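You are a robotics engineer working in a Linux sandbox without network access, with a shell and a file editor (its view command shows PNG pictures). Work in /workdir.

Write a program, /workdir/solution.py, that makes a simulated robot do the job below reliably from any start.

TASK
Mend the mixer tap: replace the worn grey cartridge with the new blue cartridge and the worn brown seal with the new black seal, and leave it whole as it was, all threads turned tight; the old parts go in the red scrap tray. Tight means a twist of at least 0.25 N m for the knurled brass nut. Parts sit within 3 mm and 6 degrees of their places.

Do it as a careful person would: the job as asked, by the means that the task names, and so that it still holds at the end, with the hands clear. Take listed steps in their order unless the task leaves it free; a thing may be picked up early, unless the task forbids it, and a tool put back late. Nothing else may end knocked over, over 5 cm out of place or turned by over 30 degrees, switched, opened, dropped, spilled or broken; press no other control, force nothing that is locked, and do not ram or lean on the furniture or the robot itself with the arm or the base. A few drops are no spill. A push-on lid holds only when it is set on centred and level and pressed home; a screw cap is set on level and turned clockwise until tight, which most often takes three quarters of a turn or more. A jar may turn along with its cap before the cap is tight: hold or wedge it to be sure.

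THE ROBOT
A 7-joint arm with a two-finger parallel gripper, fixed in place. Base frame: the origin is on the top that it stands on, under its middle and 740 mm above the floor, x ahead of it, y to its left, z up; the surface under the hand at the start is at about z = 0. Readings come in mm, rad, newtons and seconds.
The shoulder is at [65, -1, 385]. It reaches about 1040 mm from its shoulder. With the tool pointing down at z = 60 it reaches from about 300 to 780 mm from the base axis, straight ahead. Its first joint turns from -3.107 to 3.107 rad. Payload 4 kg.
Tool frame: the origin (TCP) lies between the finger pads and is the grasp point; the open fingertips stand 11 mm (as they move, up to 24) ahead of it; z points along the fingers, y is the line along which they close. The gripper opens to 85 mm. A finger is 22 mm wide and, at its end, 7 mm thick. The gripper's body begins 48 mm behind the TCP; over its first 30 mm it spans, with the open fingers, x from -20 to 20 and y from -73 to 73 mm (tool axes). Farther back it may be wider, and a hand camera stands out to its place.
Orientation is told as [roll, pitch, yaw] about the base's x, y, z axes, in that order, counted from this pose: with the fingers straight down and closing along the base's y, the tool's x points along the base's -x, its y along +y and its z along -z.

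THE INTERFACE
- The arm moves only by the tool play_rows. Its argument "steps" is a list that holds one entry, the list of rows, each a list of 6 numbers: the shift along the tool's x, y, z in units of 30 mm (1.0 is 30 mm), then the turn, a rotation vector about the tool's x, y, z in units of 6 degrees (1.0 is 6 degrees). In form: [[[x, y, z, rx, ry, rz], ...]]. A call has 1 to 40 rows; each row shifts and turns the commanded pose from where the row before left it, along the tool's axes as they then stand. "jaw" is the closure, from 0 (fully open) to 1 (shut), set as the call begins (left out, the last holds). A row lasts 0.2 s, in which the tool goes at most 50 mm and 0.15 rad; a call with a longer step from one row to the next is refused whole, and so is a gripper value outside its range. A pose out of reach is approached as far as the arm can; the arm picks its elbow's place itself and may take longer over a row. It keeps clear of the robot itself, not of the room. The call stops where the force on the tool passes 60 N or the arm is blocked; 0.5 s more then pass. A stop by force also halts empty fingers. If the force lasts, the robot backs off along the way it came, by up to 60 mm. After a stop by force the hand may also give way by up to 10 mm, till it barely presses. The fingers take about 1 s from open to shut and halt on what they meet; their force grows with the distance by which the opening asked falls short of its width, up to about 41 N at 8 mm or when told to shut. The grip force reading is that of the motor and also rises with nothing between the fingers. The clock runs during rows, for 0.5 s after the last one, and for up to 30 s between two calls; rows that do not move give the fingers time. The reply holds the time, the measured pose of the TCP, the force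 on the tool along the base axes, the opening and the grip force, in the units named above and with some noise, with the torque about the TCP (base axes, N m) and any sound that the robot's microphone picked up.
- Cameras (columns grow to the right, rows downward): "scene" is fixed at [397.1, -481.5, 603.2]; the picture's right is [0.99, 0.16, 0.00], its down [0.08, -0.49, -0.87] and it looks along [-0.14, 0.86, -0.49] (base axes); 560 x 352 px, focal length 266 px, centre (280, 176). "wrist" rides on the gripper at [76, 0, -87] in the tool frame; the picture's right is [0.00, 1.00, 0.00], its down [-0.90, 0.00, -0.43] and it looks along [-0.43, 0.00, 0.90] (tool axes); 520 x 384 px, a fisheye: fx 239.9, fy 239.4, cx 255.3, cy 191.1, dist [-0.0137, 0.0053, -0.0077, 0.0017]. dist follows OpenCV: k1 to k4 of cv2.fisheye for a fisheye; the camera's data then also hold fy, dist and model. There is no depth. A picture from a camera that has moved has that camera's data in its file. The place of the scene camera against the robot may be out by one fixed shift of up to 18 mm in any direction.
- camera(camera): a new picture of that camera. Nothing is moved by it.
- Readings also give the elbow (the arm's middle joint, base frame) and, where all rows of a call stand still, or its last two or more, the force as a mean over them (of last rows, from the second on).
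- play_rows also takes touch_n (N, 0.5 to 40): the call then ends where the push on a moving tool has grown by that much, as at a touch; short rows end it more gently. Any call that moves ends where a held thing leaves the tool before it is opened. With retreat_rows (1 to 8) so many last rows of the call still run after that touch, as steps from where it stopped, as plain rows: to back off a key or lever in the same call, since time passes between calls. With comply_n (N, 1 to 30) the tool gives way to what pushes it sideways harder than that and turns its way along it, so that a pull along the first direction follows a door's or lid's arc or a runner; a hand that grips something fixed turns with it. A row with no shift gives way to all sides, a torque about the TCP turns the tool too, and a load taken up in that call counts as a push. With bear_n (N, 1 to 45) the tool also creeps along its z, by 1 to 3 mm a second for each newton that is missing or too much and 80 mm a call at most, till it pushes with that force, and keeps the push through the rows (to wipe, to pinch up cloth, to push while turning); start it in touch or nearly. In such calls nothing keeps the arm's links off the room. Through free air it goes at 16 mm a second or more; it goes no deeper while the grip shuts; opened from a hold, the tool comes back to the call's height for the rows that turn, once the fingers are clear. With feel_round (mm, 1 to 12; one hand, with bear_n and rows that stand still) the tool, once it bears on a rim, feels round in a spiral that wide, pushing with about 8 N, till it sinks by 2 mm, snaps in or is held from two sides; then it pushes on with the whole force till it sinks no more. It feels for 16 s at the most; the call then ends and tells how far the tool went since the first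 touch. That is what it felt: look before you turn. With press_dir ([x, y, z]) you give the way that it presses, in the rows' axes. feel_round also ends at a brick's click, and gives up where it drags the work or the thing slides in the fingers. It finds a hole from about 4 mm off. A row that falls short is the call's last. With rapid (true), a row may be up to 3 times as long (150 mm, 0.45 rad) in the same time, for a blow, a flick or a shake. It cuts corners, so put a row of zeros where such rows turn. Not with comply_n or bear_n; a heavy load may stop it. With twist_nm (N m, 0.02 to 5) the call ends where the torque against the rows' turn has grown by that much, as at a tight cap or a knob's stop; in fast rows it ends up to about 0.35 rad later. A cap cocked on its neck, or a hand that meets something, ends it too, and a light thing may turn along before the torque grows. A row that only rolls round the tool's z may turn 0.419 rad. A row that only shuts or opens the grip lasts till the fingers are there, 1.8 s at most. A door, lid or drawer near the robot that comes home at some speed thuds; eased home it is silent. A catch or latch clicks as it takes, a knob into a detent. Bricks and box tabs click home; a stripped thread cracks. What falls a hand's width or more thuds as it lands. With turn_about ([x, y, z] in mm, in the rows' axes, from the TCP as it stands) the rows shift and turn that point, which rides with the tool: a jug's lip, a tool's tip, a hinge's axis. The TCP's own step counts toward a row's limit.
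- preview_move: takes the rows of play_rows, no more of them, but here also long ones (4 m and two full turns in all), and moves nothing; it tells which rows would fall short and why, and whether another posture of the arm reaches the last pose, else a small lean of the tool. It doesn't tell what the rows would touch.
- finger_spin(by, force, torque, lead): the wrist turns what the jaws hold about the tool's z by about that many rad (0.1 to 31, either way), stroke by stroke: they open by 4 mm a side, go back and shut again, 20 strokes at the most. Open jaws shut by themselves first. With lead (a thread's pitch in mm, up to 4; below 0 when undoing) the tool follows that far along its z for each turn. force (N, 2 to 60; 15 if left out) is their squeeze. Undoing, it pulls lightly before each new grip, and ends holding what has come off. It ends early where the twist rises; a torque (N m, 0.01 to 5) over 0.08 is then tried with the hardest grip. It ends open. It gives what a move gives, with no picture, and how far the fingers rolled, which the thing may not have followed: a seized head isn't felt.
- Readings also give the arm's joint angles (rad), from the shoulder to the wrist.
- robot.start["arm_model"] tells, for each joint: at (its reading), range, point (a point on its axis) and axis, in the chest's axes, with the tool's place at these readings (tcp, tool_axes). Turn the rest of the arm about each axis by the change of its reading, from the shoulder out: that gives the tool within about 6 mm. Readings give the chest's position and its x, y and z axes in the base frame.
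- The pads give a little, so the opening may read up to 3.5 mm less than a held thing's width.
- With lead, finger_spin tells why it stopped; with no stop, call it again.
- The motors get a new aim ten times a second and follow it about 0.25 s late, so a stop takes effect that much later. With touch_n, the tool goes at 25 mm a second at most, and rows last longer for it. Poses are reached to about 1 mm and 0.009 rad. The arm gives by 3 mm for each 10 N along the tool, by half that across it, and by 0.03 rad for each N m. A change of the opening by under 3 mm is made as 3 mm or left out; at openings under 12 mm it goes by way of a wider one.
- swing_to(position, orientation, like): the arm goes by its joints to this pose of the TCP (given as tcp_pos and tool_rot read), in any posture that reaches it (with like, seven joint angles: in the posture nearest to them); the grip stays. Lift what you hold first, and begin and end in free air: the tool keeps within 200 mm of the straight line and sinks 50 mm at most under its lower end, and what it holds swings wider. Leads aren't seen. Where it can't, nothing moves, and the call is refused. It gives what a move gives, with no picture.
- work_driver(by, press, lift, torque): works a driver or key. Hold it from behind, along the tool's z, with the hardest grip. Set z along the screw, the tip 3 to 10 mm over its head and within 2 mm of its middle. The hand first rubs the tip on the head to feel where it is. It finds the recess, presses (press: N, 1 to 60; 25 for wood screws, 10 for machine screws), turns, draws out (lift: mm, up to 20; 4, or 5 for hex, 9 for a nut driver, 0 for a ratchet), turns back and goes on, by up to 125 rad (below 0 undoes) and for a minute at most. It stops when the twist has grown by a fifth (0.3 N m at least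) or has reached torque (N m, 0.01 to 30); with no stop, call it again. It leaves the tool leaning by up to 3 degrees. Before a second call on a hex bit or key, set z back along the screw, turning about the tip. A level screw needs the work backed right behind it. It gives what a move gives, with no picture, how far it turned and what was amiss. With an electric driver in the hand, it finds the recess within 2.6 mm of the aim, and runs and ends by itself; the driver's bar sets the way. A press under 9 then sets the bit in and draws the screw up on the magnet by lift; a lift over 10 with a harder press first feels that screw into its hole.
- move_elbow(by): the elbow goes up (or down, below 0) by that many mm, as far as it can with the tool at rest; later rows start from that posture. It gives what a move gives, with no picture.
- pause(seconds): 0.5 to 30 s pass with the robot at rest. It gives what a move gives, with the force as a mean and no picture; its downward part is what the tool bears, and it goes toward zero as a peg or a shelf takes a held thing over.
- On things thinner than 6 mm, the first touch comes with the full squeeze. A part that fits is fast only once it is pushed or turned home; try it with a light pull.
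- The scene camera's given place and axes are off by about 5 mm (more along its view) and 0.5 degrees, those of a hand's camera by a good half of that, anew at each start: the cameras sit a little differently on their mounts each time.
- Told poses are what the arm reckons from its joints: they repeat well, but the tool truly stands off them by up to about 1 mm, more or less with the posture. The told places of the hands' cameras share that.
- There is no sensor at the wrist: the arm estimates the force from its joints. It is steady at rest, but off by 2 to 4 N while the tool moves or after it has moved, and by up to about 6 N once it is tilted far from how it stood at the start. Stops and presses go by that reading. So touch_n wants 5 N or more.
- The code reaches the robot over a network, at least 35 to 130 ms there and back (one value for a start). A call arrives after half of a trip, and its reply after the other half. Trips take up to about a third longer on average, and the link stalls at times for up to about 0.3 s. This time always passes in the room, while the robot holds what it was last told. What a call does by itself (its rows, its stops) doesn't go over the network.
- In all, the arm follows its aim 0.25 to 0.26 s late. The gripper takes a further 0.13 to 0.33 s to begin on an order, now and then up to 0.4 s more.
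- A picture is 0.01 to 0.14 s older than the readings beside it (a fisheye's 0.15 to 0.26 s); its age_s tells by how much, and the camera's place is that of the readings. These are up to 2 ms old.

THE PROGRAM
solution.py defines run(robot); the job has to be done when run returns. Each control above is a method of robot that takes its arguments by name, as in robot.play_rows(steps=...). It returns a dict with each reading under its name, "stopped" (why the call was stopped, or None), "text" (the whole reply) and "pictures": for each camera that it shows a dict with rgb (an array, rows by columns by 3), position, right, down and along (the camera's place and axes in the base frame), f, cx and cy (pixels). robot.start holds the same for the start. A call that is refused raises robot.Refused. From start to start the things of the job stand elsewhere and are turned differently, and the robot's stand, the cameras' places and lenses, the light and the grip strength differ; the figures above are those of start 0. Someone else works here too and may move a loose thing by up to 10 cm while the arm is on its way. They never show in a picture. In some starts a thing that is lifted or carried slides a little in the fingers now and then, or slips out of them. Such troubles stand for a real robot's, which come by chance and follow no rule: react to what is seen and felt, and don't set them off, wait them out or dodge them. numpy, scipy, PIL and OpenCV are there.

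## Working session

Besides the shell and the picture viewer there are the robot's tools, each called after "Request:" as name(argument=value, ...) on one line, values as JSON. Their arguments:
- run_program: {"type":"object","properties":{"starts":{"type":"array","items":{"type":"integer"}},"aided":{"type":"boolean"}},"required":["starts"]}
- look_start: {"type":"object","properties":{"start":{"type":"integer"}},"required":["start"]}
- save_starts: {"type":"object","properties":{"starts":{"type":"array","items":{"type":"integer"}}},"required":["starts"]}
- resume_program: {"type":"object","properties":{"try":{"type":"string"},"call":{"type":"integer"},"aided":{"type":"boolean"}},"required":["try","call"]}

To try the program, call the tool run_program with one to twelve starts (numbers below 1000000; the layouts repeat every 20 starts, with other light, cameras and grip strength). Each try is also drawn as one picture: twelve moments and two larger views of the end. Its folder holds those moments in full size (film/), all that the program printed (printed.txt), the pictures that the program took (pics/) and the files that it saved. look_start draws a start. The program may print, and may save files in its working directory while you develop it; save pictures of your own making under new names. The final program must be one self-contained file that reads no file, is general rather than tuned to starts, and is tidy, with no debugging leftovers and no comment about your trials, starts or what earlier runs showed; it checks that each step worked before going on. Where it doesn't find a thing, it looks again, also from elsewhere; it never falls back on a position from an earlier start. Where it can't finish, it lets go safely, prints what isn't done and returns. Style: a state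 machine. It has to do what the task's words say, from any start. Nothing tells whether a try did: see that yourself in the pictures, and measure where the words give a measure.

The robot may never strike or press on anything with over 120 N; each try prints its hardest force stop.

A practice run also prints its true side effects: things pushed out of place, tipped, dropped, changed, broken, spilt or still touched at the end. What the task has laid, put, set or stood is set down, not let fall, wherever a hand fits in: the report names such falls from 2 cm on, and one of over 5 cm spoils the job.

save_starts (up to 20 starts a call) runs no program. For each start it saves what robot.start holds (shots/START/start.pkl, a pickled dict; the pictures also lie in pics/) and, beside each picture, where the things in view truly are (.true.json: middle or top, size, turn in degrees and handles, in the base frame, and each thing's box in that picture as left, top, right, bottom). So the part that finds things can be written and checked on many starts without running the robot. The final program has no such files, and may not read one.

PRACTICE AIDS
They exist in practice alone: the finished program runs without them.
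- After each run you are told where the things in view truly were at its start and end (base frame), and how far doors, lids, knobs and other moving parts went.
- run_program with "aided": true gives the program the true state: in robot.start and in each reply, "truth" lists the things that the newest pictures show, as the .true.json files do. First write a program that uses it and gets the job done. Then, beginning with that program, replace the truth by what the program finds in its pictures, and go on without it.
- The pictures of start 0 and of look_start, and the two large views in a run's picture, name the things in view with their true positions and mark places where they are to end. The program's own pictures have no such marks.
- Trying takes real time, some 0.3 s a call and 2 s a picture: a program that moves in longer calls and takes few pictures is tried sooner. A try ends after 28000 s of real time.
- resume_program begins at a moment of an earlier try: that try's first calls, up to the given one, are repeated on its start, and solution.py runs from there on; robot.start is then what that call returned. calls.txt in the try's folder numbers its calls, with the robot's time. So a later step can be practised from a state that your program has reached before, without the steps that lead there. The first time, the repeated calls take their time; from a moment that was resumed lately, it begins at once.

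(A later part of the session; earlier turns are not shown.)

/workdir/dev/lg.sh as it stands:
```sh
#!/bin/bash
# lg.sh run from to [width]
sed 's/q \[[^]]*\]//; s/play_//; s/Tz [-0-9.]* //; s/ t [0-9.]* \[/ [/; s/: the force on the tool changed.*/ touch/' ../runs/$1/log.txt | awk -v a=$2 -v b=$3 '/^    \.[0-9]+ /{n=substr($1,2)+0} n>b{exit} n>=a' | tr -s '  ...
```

```bash
cd /workdir/dev && ./lg.sh 042_start315 308 321 260 | grep -v "^ T"; echo; sed -n '303,313p' ../runs/041_start315/calls.txt | tr '\n' ';'; echo; for d in ../runs/054_start* ../runs/03[3-6]_start*; do [ -f $d/log.txt ] && awk -v d=${d:8} '/^[A-Z_]+ \[/{st=$0; sub(/ call.*/,"",st)} /feel_round/{print d, st; print "   ", prev; print "   ", $0} {prev=$0}' $d/log.txt; done | sed 's/q \[[^]]*\]//; s/play_//; s/Tz [-0-9.]* //; s/: the force on the tool changed.*/ touch/' | tr -s ' ' | cut -c1-210 | head -70
```

```text
 .308 1 {'jaw': 0.74} [ -78.5 -198.8 24.9] L0.2 F [0.5, -0.7, -0.3] w 20.7 
LIFT [new seal] call 308 t 461.2
 .309 1 [ -78.5 -198.8 24.9] L0.2 F [0.3, -0.6, -0.2] w 20.7 
 fit_in_hand() -> ([-0.16, -0.09, 0.0] 0.39) p310 0.1s
FIT [new seal] call 310 t 462.1
 .311 20 [ -0.2 -0.1 156.3] L0.2 F [-0.4, -1.3, -0.3] w 20.7 
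 .312 1 [ -0.2 -0.1 156.8] L0.1 F [-0.4, -1.2, -0.1] w 20.7 
 fit_in_hand() -> ([-0.12, -0.15, 0.0] 0.42) p313 0.1s
 .314 18 {'touch_n': 10} [ -0.2 -0.8 126.9] L0.2 F [1.1, -0.5, -3.4] w 32.7 stopped in row 13 touch
 .315 3 {'bear_n': 15.0, 'feel_round': 2} [ 0.3 -0.1 119.3] L0.4 F [0.4, 0.0, 6.4] w 32.7 the tool went since the first touch: [-0.3, 0.1, -6.6]
 .316 1 [ 0.5 0.1 119.4] L0.2 F [0.6, -0.6, 3.4] w 32.7 
PRESS [new seal] call 316 t 489.1
 .317 1 {'jaw': 0.45} [ -0.4 -0.5 117.4] L0.2 F [0.3, 0.1, 0.0] w 46.8 
 .318 3 [ 0.4 0.4 145.6] L0.2 F [1.1, -1.1, -2.1] w 46.8 
 .319 1 {'jaw': 0.71} [ 0.6 0.2 145.4] L0.3 F [0.9, -0.8, -1.5] w 24.9 
 .320 12 {'touch_n': 10} [ 0.6 0.2 126.2] L0.3 F [-0.1, -1.1, -0.3] w 24.9 stopped in row 9 touch
 .321 8 {'bear_n': 30.0} [ 1.7 0.5 114.3] L0.4 F [-4.5, 3.5, 29.8] w 26.4 

303 461.4 s play_rows;304 462.2 s play_rows;305 462.3 s camera;306 466.9 s play_rows;307 467.7 s play_rows;308 467.7 s camera;309 471.1 s play_rows;310 485.4 s play_rows;311 486.9 s play_rows;312 488.3 s play_rows;313 489.7 s play_rows;
054_start315 FIT [new cartridge]
 .257 14 {'touch_n': 10} t 414.3 [ 0.2 -0.1 117.7] L0.2 F [-0.7, 0.0, 1.4] w 21.6 stopped in row 13 touch
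 .258 3 {'bear_n': 15.0, 'feel_round': 2} t 431.5 [ 0.7 0.4 117.7] L0.4 F [-5.4, 1.5, 8.2] w 21.6 the tool went since the first touch: [0.6, -0.2, 0.0]
054_start315 FIT [new seal]
 .316 18 {'touch_n': 10} t 514.9 [ 0.1 -0.2 128.6] L0.3 F [1.0, -1.0, -1.5] w 32.7 stopped in row 12 touch
 .317 3 {'bear_n': 15.0, 'feel_round': 2} t 532.1 [ 0.6 0.1 121.7] L0.2 F [-0.1, 0.8, 7.6] w 32.7 the tool went since the first touch: [0.1, 0.0, -6.8]
054_start320 FIT [new seal]
 .293 18 {'touch_n': 10} t 435.7 [ 0.5 0.3 127.2] L0.4 F [0.7, 0.2, 0.2] w 32.0 stopped in row 13 touch
 .294 3 {'bear_n': 15.0, 'feel_round': 2} t 445.0 [ 0.5 0.4 106.9] L0.7 F [0.2, 0.0, 1.4] w 32.0 the tool went since the first touch: [0.1, 0.0, -20.3] | stopped in row 3: it sank and bears again, or is held fr
054_start322 FIT [new seal]
 .298 18 {'touch_n': 10} t 458.7 [ 1.1 1.3 128.3] L0.1 F [2.6, -0.3, -0.5] w 32.8 stopped in row 13 touch
 .299 3 {'bear_n': 15.0, 'feel_round': 2} t 475.9 [ 1. 1.3 124.3] L0.3 F [0.1, 3.9, 6.8] w 32.8 the tool went since the first touch: [-0.1, 0.0, -3.8]
054_start323 FIT [new seal]
 .301 18 {'touch_n': 10} t 465.6 [ 0.6 -0. 128.4] L0.2 F [-0.9, 0.4, -1.5] w 32.4 stopped in row 13 touch
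 .302 3 {'bear_n': 15.0, 'feel_round': 2} t 482.9 [ 0.7 0.8 125.9] L0.1 F [-3.6, -4.1, 9.3] w 32.4 the tool went since the first touch: [0.1, 0.6, -2.7]
054_start323 FIT [shroud]
 .453 23 {'touch_n': 10} t 717.6 [ -0.3 0.1 126.4] L0.1 F [-0.5, -0.8, 0.5] w 50.4 stopped in row 14 touch
 .454 3 {'bear_n': 15.0, 'feel_round': 2} t 736.6 [ 0.4 1.7 94.4] L0.4 F [-1.9, -2.2, 8.9] w 50.0 the tool went since the first touch: [0.4, 0.9, -1.8]
054_start324 FIT [new seal]
 .290 18 {'touch_n': 10} t 432.1 [ -0.6 0.1 129.6] L0.1 F [1.1, 1.2, 1.9] w 32.7 stopped in row 12 touch
 .291 3 {'bear_n': 15.0, 'feel_round': 2} t 449.3 [ -0.9 0.4 126.6] L0.2 F [-3.1, -0.3, 9.3] w 32.7 the tool went since the first touch: [0.3, 0.2, -3.0]
054_start325 FIT [new seal]
 .296 18 {'touch_n': 10} t 435.1 [ 0.5 -0.6 131. ] L0.4 F [-2.7, -2.0, 1.4] w 32.9 stopped in row 12 touch
 .297 3 {'bear_n': 15.0, 'feel_round': 2} t 443.6 [ 0.2 1.2 107. ] L1.0 F [-1.6, -2.6, 0.9] w 32.9 the tool went since the first touch: [-0.6, 1.4, -23.5] | stopped in row 3: it sank and bears again, or is held
054_start325 FIT [shroud]
 .530 23 {'touch_n': 10} t 795.5 [ 0.4 0.3 103.8] L0.0 F [-0.1, -1.8, 0.2] w 50.9 stopped in row 23 touch
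 .531 3 {'bear_n': 15.0, 'feel_round': 2} t 812.7 [ -0.6 0.8 100.8] L0.2 F [-0.8, -2.4, 10.5] w 50.9 the tool went since the first touch: [-0.9, 0.4, -3.1]
054_start335 FIT [new seal]
 .309 18 {'touch_n': 10} t 464.9 [ 0.9 0.1 130. ] L0.3 F [-0.7, -0.1, 2.2] w 32.8 stopped in row 12 touch
 .310 3 {'bear_n': 15.0, 'feel_round': 2} t 481.1 [ 0.4 0.1 106.9] L0.5 F [-0.7, -0.2, 2.1] w 32.8 the tool went since the first touch: [-0.2, 0.2, -22.0] | stopped in row 3: it sank and bears again, or is held
054_start355 FIT [new seal]
 .363 18 {'touch_n': 10} t 526.2 [ 0.4 -0.2 128.1] L0.2 F [-0.6, -4.1, 0.6] w 32.9 stopped in row 13 touch
 .364 3 {'bear_n': 15.0, 'feel_round': 2} t 543.4 [ -0.1 0. 124.9] L0.4 F [-2.1, -4.2, 8.3] w 32.9 the tool went since the first touch: [-0.1, 0.3, -3.2]
054_start355 FIT [handle]
 .561 10 {'touch_n': 10} t 835.4 [ 0.7 -1.1 147. ] L0.0 F [-2.9, -1.0, -2.2] w 41.9 stopped in row 7 touch
 .562 3 {'bear_n': 15.0, 'feel_round': 2} t 853.3 [ 0.6 -1.2 132. ] L0.0 F [-7.0, -0.3, 7.3] w 41.9 the tool went since the first touch: [0.0, 0.0, 0.0]
054_start375 FIT [new seal]
 .335 18 {'touch_n': 10} t 499.7 [ 0.4 -0.3 127.5] L0.3 F [1.6, -0.2, -4.1] w 31.9 stopped in row 13 touch
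 .336 3 {'bear_n': 15.0, 'feel_round': 2} t 516.9 [ 0.6 0.8 121.5] L0.5 F [1.2, 1.0, 6.7] w 31.9 the tool went since the first touch: [0.3, 0.4, -6.0]
054_start395 FIT [new seal]
 .314 18 {'touch_n': 10} t 456.9 [ -0. -0.8 129.5] L0.2 F [0.8, -0.5, 1.3] w 32.9 stopped in row 12 touch
 .315 3 {'bear_n': 15.0, 'feel_round': 2} t 463.5 [ -0.1 0.1 106.8] L0.1 F [0.6, -1.1, -0.3] w 32.9 the tool went since the first touch: [0.4, 0.7, -22.9] | stopped in row 3: it sank and bears again, or is held
054_start415 FIT [new seal]
 .315 18 {'touch_n': 10} t 456.1 [ 0.5 -0.2 128.6] L0.3 F [0.9, 0.2, -1.2] w 32.8 stopped in row 12 touch
 .316 3 {'bear_n': 15.0, 'feel_round': 2} t 473.2 [ 1. -0.8 119.2] L0.4 F [7.4, 2.5, 7.8] w 32.8 the tool went since the first touch: [-0.7, -0.8, -9.0]
036_start43 FIT [new seal]
 .348 18 {'touch_n': 10} t 497.6 [ 0.1 0.2 127.1] L0.2 F [2.2, -1.1, -2.5] w 32.5 stopped in row 13 touch
 .349 3 {'bear_n': 15.0, 'feel_round': 2} t 514.4 [ 0.7 0.8 107.5] L1.4 F [3.0, 1.4, 3.1] w 32.5 the tool went since the first touch: [0.1, -0.5, -18.9] | stopped in row 3: it sank and bears again, or is held f
036_start44 FIT [new cartridge]
 .583 14 {'touch_n': 10} t 930.4 [ 0.1 0.2 118.6] L0.0 F [-0.5, -2.6, 1.0] w 21.6 stopped in row 14 touch
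 .584 3 {'bear_n': 15.0, 'feel_round': 2} t 947.5 [ 0.3 0.4 118.4] L0.3 F [1.5, -1.2, 5.3] w 21.6 the tool went since the first touch: [0.1, -0.4, -0.2]
036_start44 FIT [new seal]
 .623 18 {'touch_n': 10} t 998.9 [ -0.2 0.4 130. ] L0.2 F [-0.2, -2.0, 1.8] w 32.8 stopped in row 12 touch
 .624 3 {'bear_n': 15.0, 'feel_round': 2} t 1016.1 [ -0.4 0.5 128.1] L0.4 F [1.2, 0.0, 6.2] w 32.8 the tool went since the first touch: [0.0, -0.2, -2.0]
036_start46 FIT [new seal]
 .383 18 {'touch_n': 10} t 595.0 [ 0.2 0.6 130.1] L0.3 F [-0.1, -0.2, 0.6] w 32.8 stopped in row 13 touch
 .384 3 {'bear_n': 15.0, 'feel_round': 2} t 612.2 [ -0.1 0.5 127.7] L0.4 F [-1.2, -0.1, 9.6] w 32.8 the tool went since the first touch: [-0.3, 0.1, -2.1]
036_start46 FIT [shroud]
 .552 23 {'touch_n': 10} t 857.5 [ 0.9 -0.8 128.7] L0.0 F [0.9, -0.8, 1.1] w 50.8 stopped in row 14 touch
 .553 3 {'bear_n': 15.0, 'feel_round': 2} t 863.9 [ 0.1 0.1 94.9] L0.4 F [0.0, -2.3, 1.0] w 50.8 the tool went since the first touch: [-1.0, 0.6, -33.6] | stopped in row 3: it sank and bears again, or is held f
036_start49 FIT [new seal]
 .384 18 {'touch_n': 10} t 617.9 [ 0.3 -0.2 122.4] L0.5 F [-0.7, 2.4, -1.4] w 32.7 stopped in row 13 touch
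 .385 3 {'bear_n': 15.0, 'feel_round': 2} t 623.1 [ 0.5 0.3 106.9] L0.8 F [0.6, 2.1, 2.7] w 32.7 the tool went since the first touch: [-0.5, -0.5, -14.5] | stopped in row 3: it sank and bears again, or is held 
036_start50 FIT [new seal]
 .458 18 {'touch_n': 10} t 689.9 [ -0.4 -0.1 126.9] L0.3 F [-0.5, 0.2, -0.5] w 31.9 stopped in row 13 touch
 .459 3 {'bear_n': 15.0, 'feel_round': 2} t 707.3 [ 1.1 0.1 114.8] L0.6 F [-2.6, 2.0, 7.6] w 31.9 the tool went since the first touch: [-0.3, 0.1, -11.7]
036_start52 FIT [new seal]
 .465 18 {'touch_n': 10} t 748.3 [ 0.8 -0.5 123.2] L0.3 F [1.5, 0.6, 1.9] w 32.4 stopped in row 13 touch
 .466 3 {'bear_n': 15.0, 'feel_round': 2} t 765.5 [ 1.2 0.6 122.6] L0.3 F [-1.3, -1.7, 9.3] w 32.4 the tool went since the first touch: [0.2, 0.9, -0.7]
036_start52 FIT [new seal]
```

```bash
cd /workdir/dev; ls; cat build.sh; wc -l p_*.py; cat p_arm.py
```

```text
aided1.py
aided2.py
bak30
bak37
bak41
base.py
build.sh
c1.py
c2.py
cal.pkl
cal2.pkl
e1.py
e10.py
e11.py
e12.py
e13.py
e14.py
e15.py
e16.py
e17.py
e18.py
e2.py
e3.py
e4.py
e5.py
e6.py
e7.py
e8.py
e9.py
ed.py
ex.py
fallen.pkl
final.py
fr.py
hook_cycle.py
hook_drag.py
hook_drop.py
hook_nut.py
hook_resume.py
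lab.py
lg.sh
lint.py
mkresume.py
ov.py
p_arm.py
p_calib.py
p_chart.py
p_find.py
p_hand.py
p_head.py
p_repair.py
p_shape.py
p_things.py
p_view.py
parts0.py
s.py
shapes0.py
sim.py
t1.py
t10.py
t11.py
t12.py
t13.py
t14.py
t15.py
t16.py
t17.py
t2.py
t3.py
t4.py
t5.py
t6.py
t7.py
t8.py
t9.py
tools.py
u1.py
u2.py
u3.py
u4.py
v1.py
v2.py
vis0.py
w1.py
w2.py
w3.py
w4.py
w5.py
w6.py
wrap.py
x1.py
x10.py
x11.py
x2.py
x3.py
x4.py
x5.py
x6.py
x7.py
x8.py
x9.py
y1.py
y2.py
y3.py
z1.py
z2.py
z3.py
z4.py
#!/bin/bash
cd /workdir/dev
cat p_head.py p_shape.py p_things.py p_hand.py p_view.py p_calib.py p_find.py p_arm.py p_chart.py p_repair.py > final.py
if [ "$1" = final ]; then cp final.py ../solution.py; else
{ cat final.py; echo "STATES = 'find_tap measure_tap survey begin_step locate take drag unscrew lift set_down release recover fit press tighten let_go withdraw report'.split()"; cat wrap.py "$@"; } > ../solution.py; fi
python -m py_compile ../solution.py && wc -l ../solution.py
python lint.py final.py
  224 p_arm.py
   61 p_calib.py
  179 p_chart.py
  137 p_find.py
   31 p_hand.py
  110 p_head.py
  782 p_repair.py
  102 p_shape.py
  134 p_things.py
  178 p_view.py
 1938 total


# ---------------------------------------------------------------- the arm

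SHOULDER = np.array([60.0, 0.0, 385.0])
UPPER_ARM, FOREARM = 420.5, 314.4
WRIST = 309.5               # how far the wrist lies behind the TCP
REACH = (252.0, 722.0)      # the wrist's least and greatest distance from the shoulder
BODY = 200.0                # how near the hand's camera may come to the base's axis
HIGH = 340.0                # a height at which the hand clears everything
ROW = np.repeat([30.0, math.radians(6)], 3)     # the units of a row's six numbers


class Slipped(Exception):
    """The part has left the fingers."""


class Failed(Exception):
    """The job cannot go on."""


class Stuck(Failed):
    """The hand has not got to a pose."""


def attitude(yaw, lean=np.zeros(3)):
    """The tool's axes: fingers down at that yaw, then leaned by a level rotation vector."""
    return turn(lean) @ turn(yaw * Z) @ DOWN


def yaw_and_lean(tool):
    lean = turn_onto(-Z, tool[:3, 2])
    return heading(turn(-lean) @ -tool[:3, 0]), lean


def wrist_of(tool):
    return tool[:3, 3] - WRIST * tool[:3, 2] - SHOULDER


def twist_of(tool):
    """About the angle of the arm's last joint at that pose."""
    return wrap(yaw_and_lean(tool)[0] + math.pi - heading(wrist_of(tool)))


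def in_reach(tool):
    """Whether the joints stay off their ends at that pose, and the hand off the robot's body."""
    wrist = wrist_of(tool)
    length = np.linalg.norm(wrist)
    if not REACH[0] <= length <= REACH[1] or math.hypot(*apply(tool, CAMERA)[:2]) < BODY:
        return False
    dip = math.acos((length ** 2 + FOREARM ** 2 - UPPER_ARM ** 2) / (2 * length * FOREARM))
    forearm = turn(dip * unit(np.cross(Z, wrist))) @ wrist
    return angle_between(forearm, tool[:3, 2]) < 1.85 and abs(twist_of(tool)) < 2.7


def leaned_into_reach(tool):
    """The pose, leaned about its TCP as little as the arm needs to get there."""
    for _ in range(60):
        wrist = wrist_of(tool)
        length = np.linalg.norm(wrist)
        if REACH[0] <= length <= REACH[1]:
            break
        way = unit(np.cross(Z, wrist)) * (1 if length < REACH[0] else -1)
        tool = turned(tool, turn(0.01 * way), tool[:3, 3])
    return tool


def raised(tool):
    """The pose over that one at which the hand clears everything."""
    yaw, _ = yaw_and_lean(tool)
    return leaned_into_reach(frame([*tool[:2, 3], max(tool[2, 3], HIGH)], attitude(yaw)))


class Arm:
    """Moves the tool. It keeps the last reply and the pose that the tool was last told (aim)."""

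    def __init__(self, robot):
        self.robot, self.reply = robot, robot.start
        self.aim = self.tool
        self.holding = False

    @property
    def tool(self):
        rotation = Rotation.from_euler("xyz", self.reply["tool_rot"]).as_matrix() @ DOWN
        return frame(self.reply["tcp_pos"], rotation)

    @property
    def height(self):
        return self.reply["tcp_pos"][2]

    @property
    def askew(self):
        """How far the arm is from the posture with the elbow straight up."""
        joints = np.abs(self.reply["joint angles"])
        return max(joints[2], joints[4] / 3)

    @property
    def opening(self):
        return self.reply["width"]

    @property
    def stopped(self):
        return self.reply["stopped"] or ""

    def play(self, rows, **options):
        self.reply = self.robot.play_rows(steps=[np.asarray(rows, float).tolist()], **options)
        if self.holding and ("left the tool" in self.stopped or self.opening < 5):
            self.holding, self.aim = False, self.tool
            raise Slipped

    def line(self, start, goal, step, turn_step=0.14):
        """The poses on the straight way to the goal, turning the way that the last joint can."""
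        (yaw, lean), (_, last_lean) = yaw_and_lean(start), yaw_and_lean(goal)
        joint = self.reply["joint angles"][6] if start is self.aim else 0.0
        swing = twist_of(goal) - joint - wrap(twist_of(start) - joint)
        swing += wrap(heading(wrist_of(goal)) - heading(wrist_of(start)))
        shift, leaning = (goal - start)[:3, 3], last_lean - lean
        count = max(np.linalg.norm(shift) / step, (abs(swing) + np.linalg.norm(leaning)) / turn_step)
        return [frame(start[:3, 3] + share * shift, attitude(yaw + share * swing, lean + share * leaning))
                for share in spread(0, 1, 1 / max(count, 1))[1:]]

    def rows_through(self, poses):
        steps = [relative(a, b) for a, b in zip([self.aim, *poses], poses)]
        return [[*step[:3, 3], *Rotation.from_matrix(step[:3, :3]).as_rotvec()] / ROW for step in steps]

    def follow(self, poses, **options):
        """Go through the poses; the result tells whether the tool got to the last one."""
        for start in range(0, len(poses), 40):
            some = poses[start:start + 40]
            self.play(self.rows_through(some), **options)
            if self.stopped or "out of reach" in self.reply["text"]:
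                way = unit((some[-1] - self.aim)[:3, 3])
                on_line = shifted(self.aim, way * (way @ (self.tool - self.aim)[:3, 3]))
                self.aim = on_line if "row's line" in self.stopped else self.tool
                return False
            self.aim = some[-1]
        return True

    def move(self, goal, step=30.0, **options):
        """Go straight to the goal; a part that is left behind on purpose does not end the move."""
        arrived = self.follow(self.line(self.aim, goal, step), **options)
        if "left the tool" in self.stopped:
            arrived = self.follow(self.line(self.aim, goal, step), **options)
        return arrived

    def shift(self, shift, step=30.0, **options):
        return self.move(shifted(self.aim, shift), step, **options)

    def settle(self, goal, tolerance=0.9):
        """Go to the goal and take out what friction in the joints leaves over."""
        if not np.allclose(goal, self.aim, atol=1e-3):
            self.move(goal)
        for _ in range(4):
            miss = relative(goal, self.tool)
            angles = Rotation.from_matrix(miss[:3, :3]).as_rotvec()
            if np.abs(miss[:3, 3]).max() < tolerance and np.abs(angles).max() < 0.01:
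                break
            self.aim = goal @ frame(0.8 * miss[:3, 3], turn(0.8 * angles))
            self.move(goal)

    def roll(self, angles, rise=0.0, **options):
        """Turn the downward tool anticlockwise, as seen from above, and lift it meanwhile."""
        self.play([[0, 0, -rise / len(angles), 0, 0, -angle] / ROW for angle in angles], **options)
        self.aim = self.tool if self.stopped else self.aim @ frame(-rise * Z, turn(-sum(angles) * Z))

    def bear(self, force, twists=(0, 0, 0), **options):
        """Push along the tool with that force, while it turns about its axis by these angles."""
        before = self.tool
        self.play([[0, 0, 0, 0, 0, twist] / ROW for twist in twists], bear_n=force, **options)
        self.aim = shifted(self.aim, (self.tool - before)[:3, 3])

    def ease_off(self):
        """Draw back till the tool barely presses."""
        for _ in range(3):
            push = -self.tool[:3, 2] @ self.reply["ft_force"]
            if push > 4:
                self.follow(self.line(self.aim, shifted(self.aim, -0.4 * push * self.aim[:3, 2]), 4))

    def jaws(self, opening, holding=False):
        self.holding = False
        self.play([[0] * 6], jaw=float(np.clip(1 - opening / WIDE_OPEN, 0, 1)))
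        self.holding = holding

    def can_follow(self, poses):
        steps = [np.asarray(self.rows_through(poses)).tolist()]
        return not self.robot.preview_move(steps=steps).get("would fall short")

    def swing(self, goal):
        """Go to the goal by the joints, ending with the elbow up, if the arm can."""
        like = [heading(wrist_of(goal)), 0.7, 0.0, 1.6, 0.0, 0.85, twist_of(goal)]
        orientation = Rotation.from_matrix(goal[:3, :3] @ DOWN).as_euler("xyz")
        try:
            self.reply = self.robot.swing_to(position=goal[:3, 3].tolist(),
                                             orientation=orientation.tolist(), like=like)
        except self.robot.Refused:
            return False
        self.aim = self.tool if self.stopped else goal
        return True

    def rise(self):
        """Go up to where the hand clears everything, first away from the body if that is in the way."""
        if not self.move(raised(self.aim)) and not self.stopped:
            self.shift(50 * level(heading(self.aim[:3, 3])), touch_n=10)
            self.move(raised(self.aim))

    def raise_elbow(self):
        """Bring the elbow back up after rolls have swung it aside, so that poses repeat well.

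        A wide swing takes the tool far off its place on the way, and so is made high up.
        """
        aim = self.aim
        if self.askew > 0.3:
            self.reply = self.robot.move_elbow(by=300)
        if self.askew > 0.4:
            if self.move(raised(aim)):
                self.swing(self.aim)
            self.move(aim)
        elif self.askew > 0.12:
            self.swing(aim)

    def picture(self):
        """A picture from the hand's camera, once the arm has come to rest."""
        self.play([[0] * 6])
        return self.robot.camera(camera="wrist")["pictures"]["wrist"]
```

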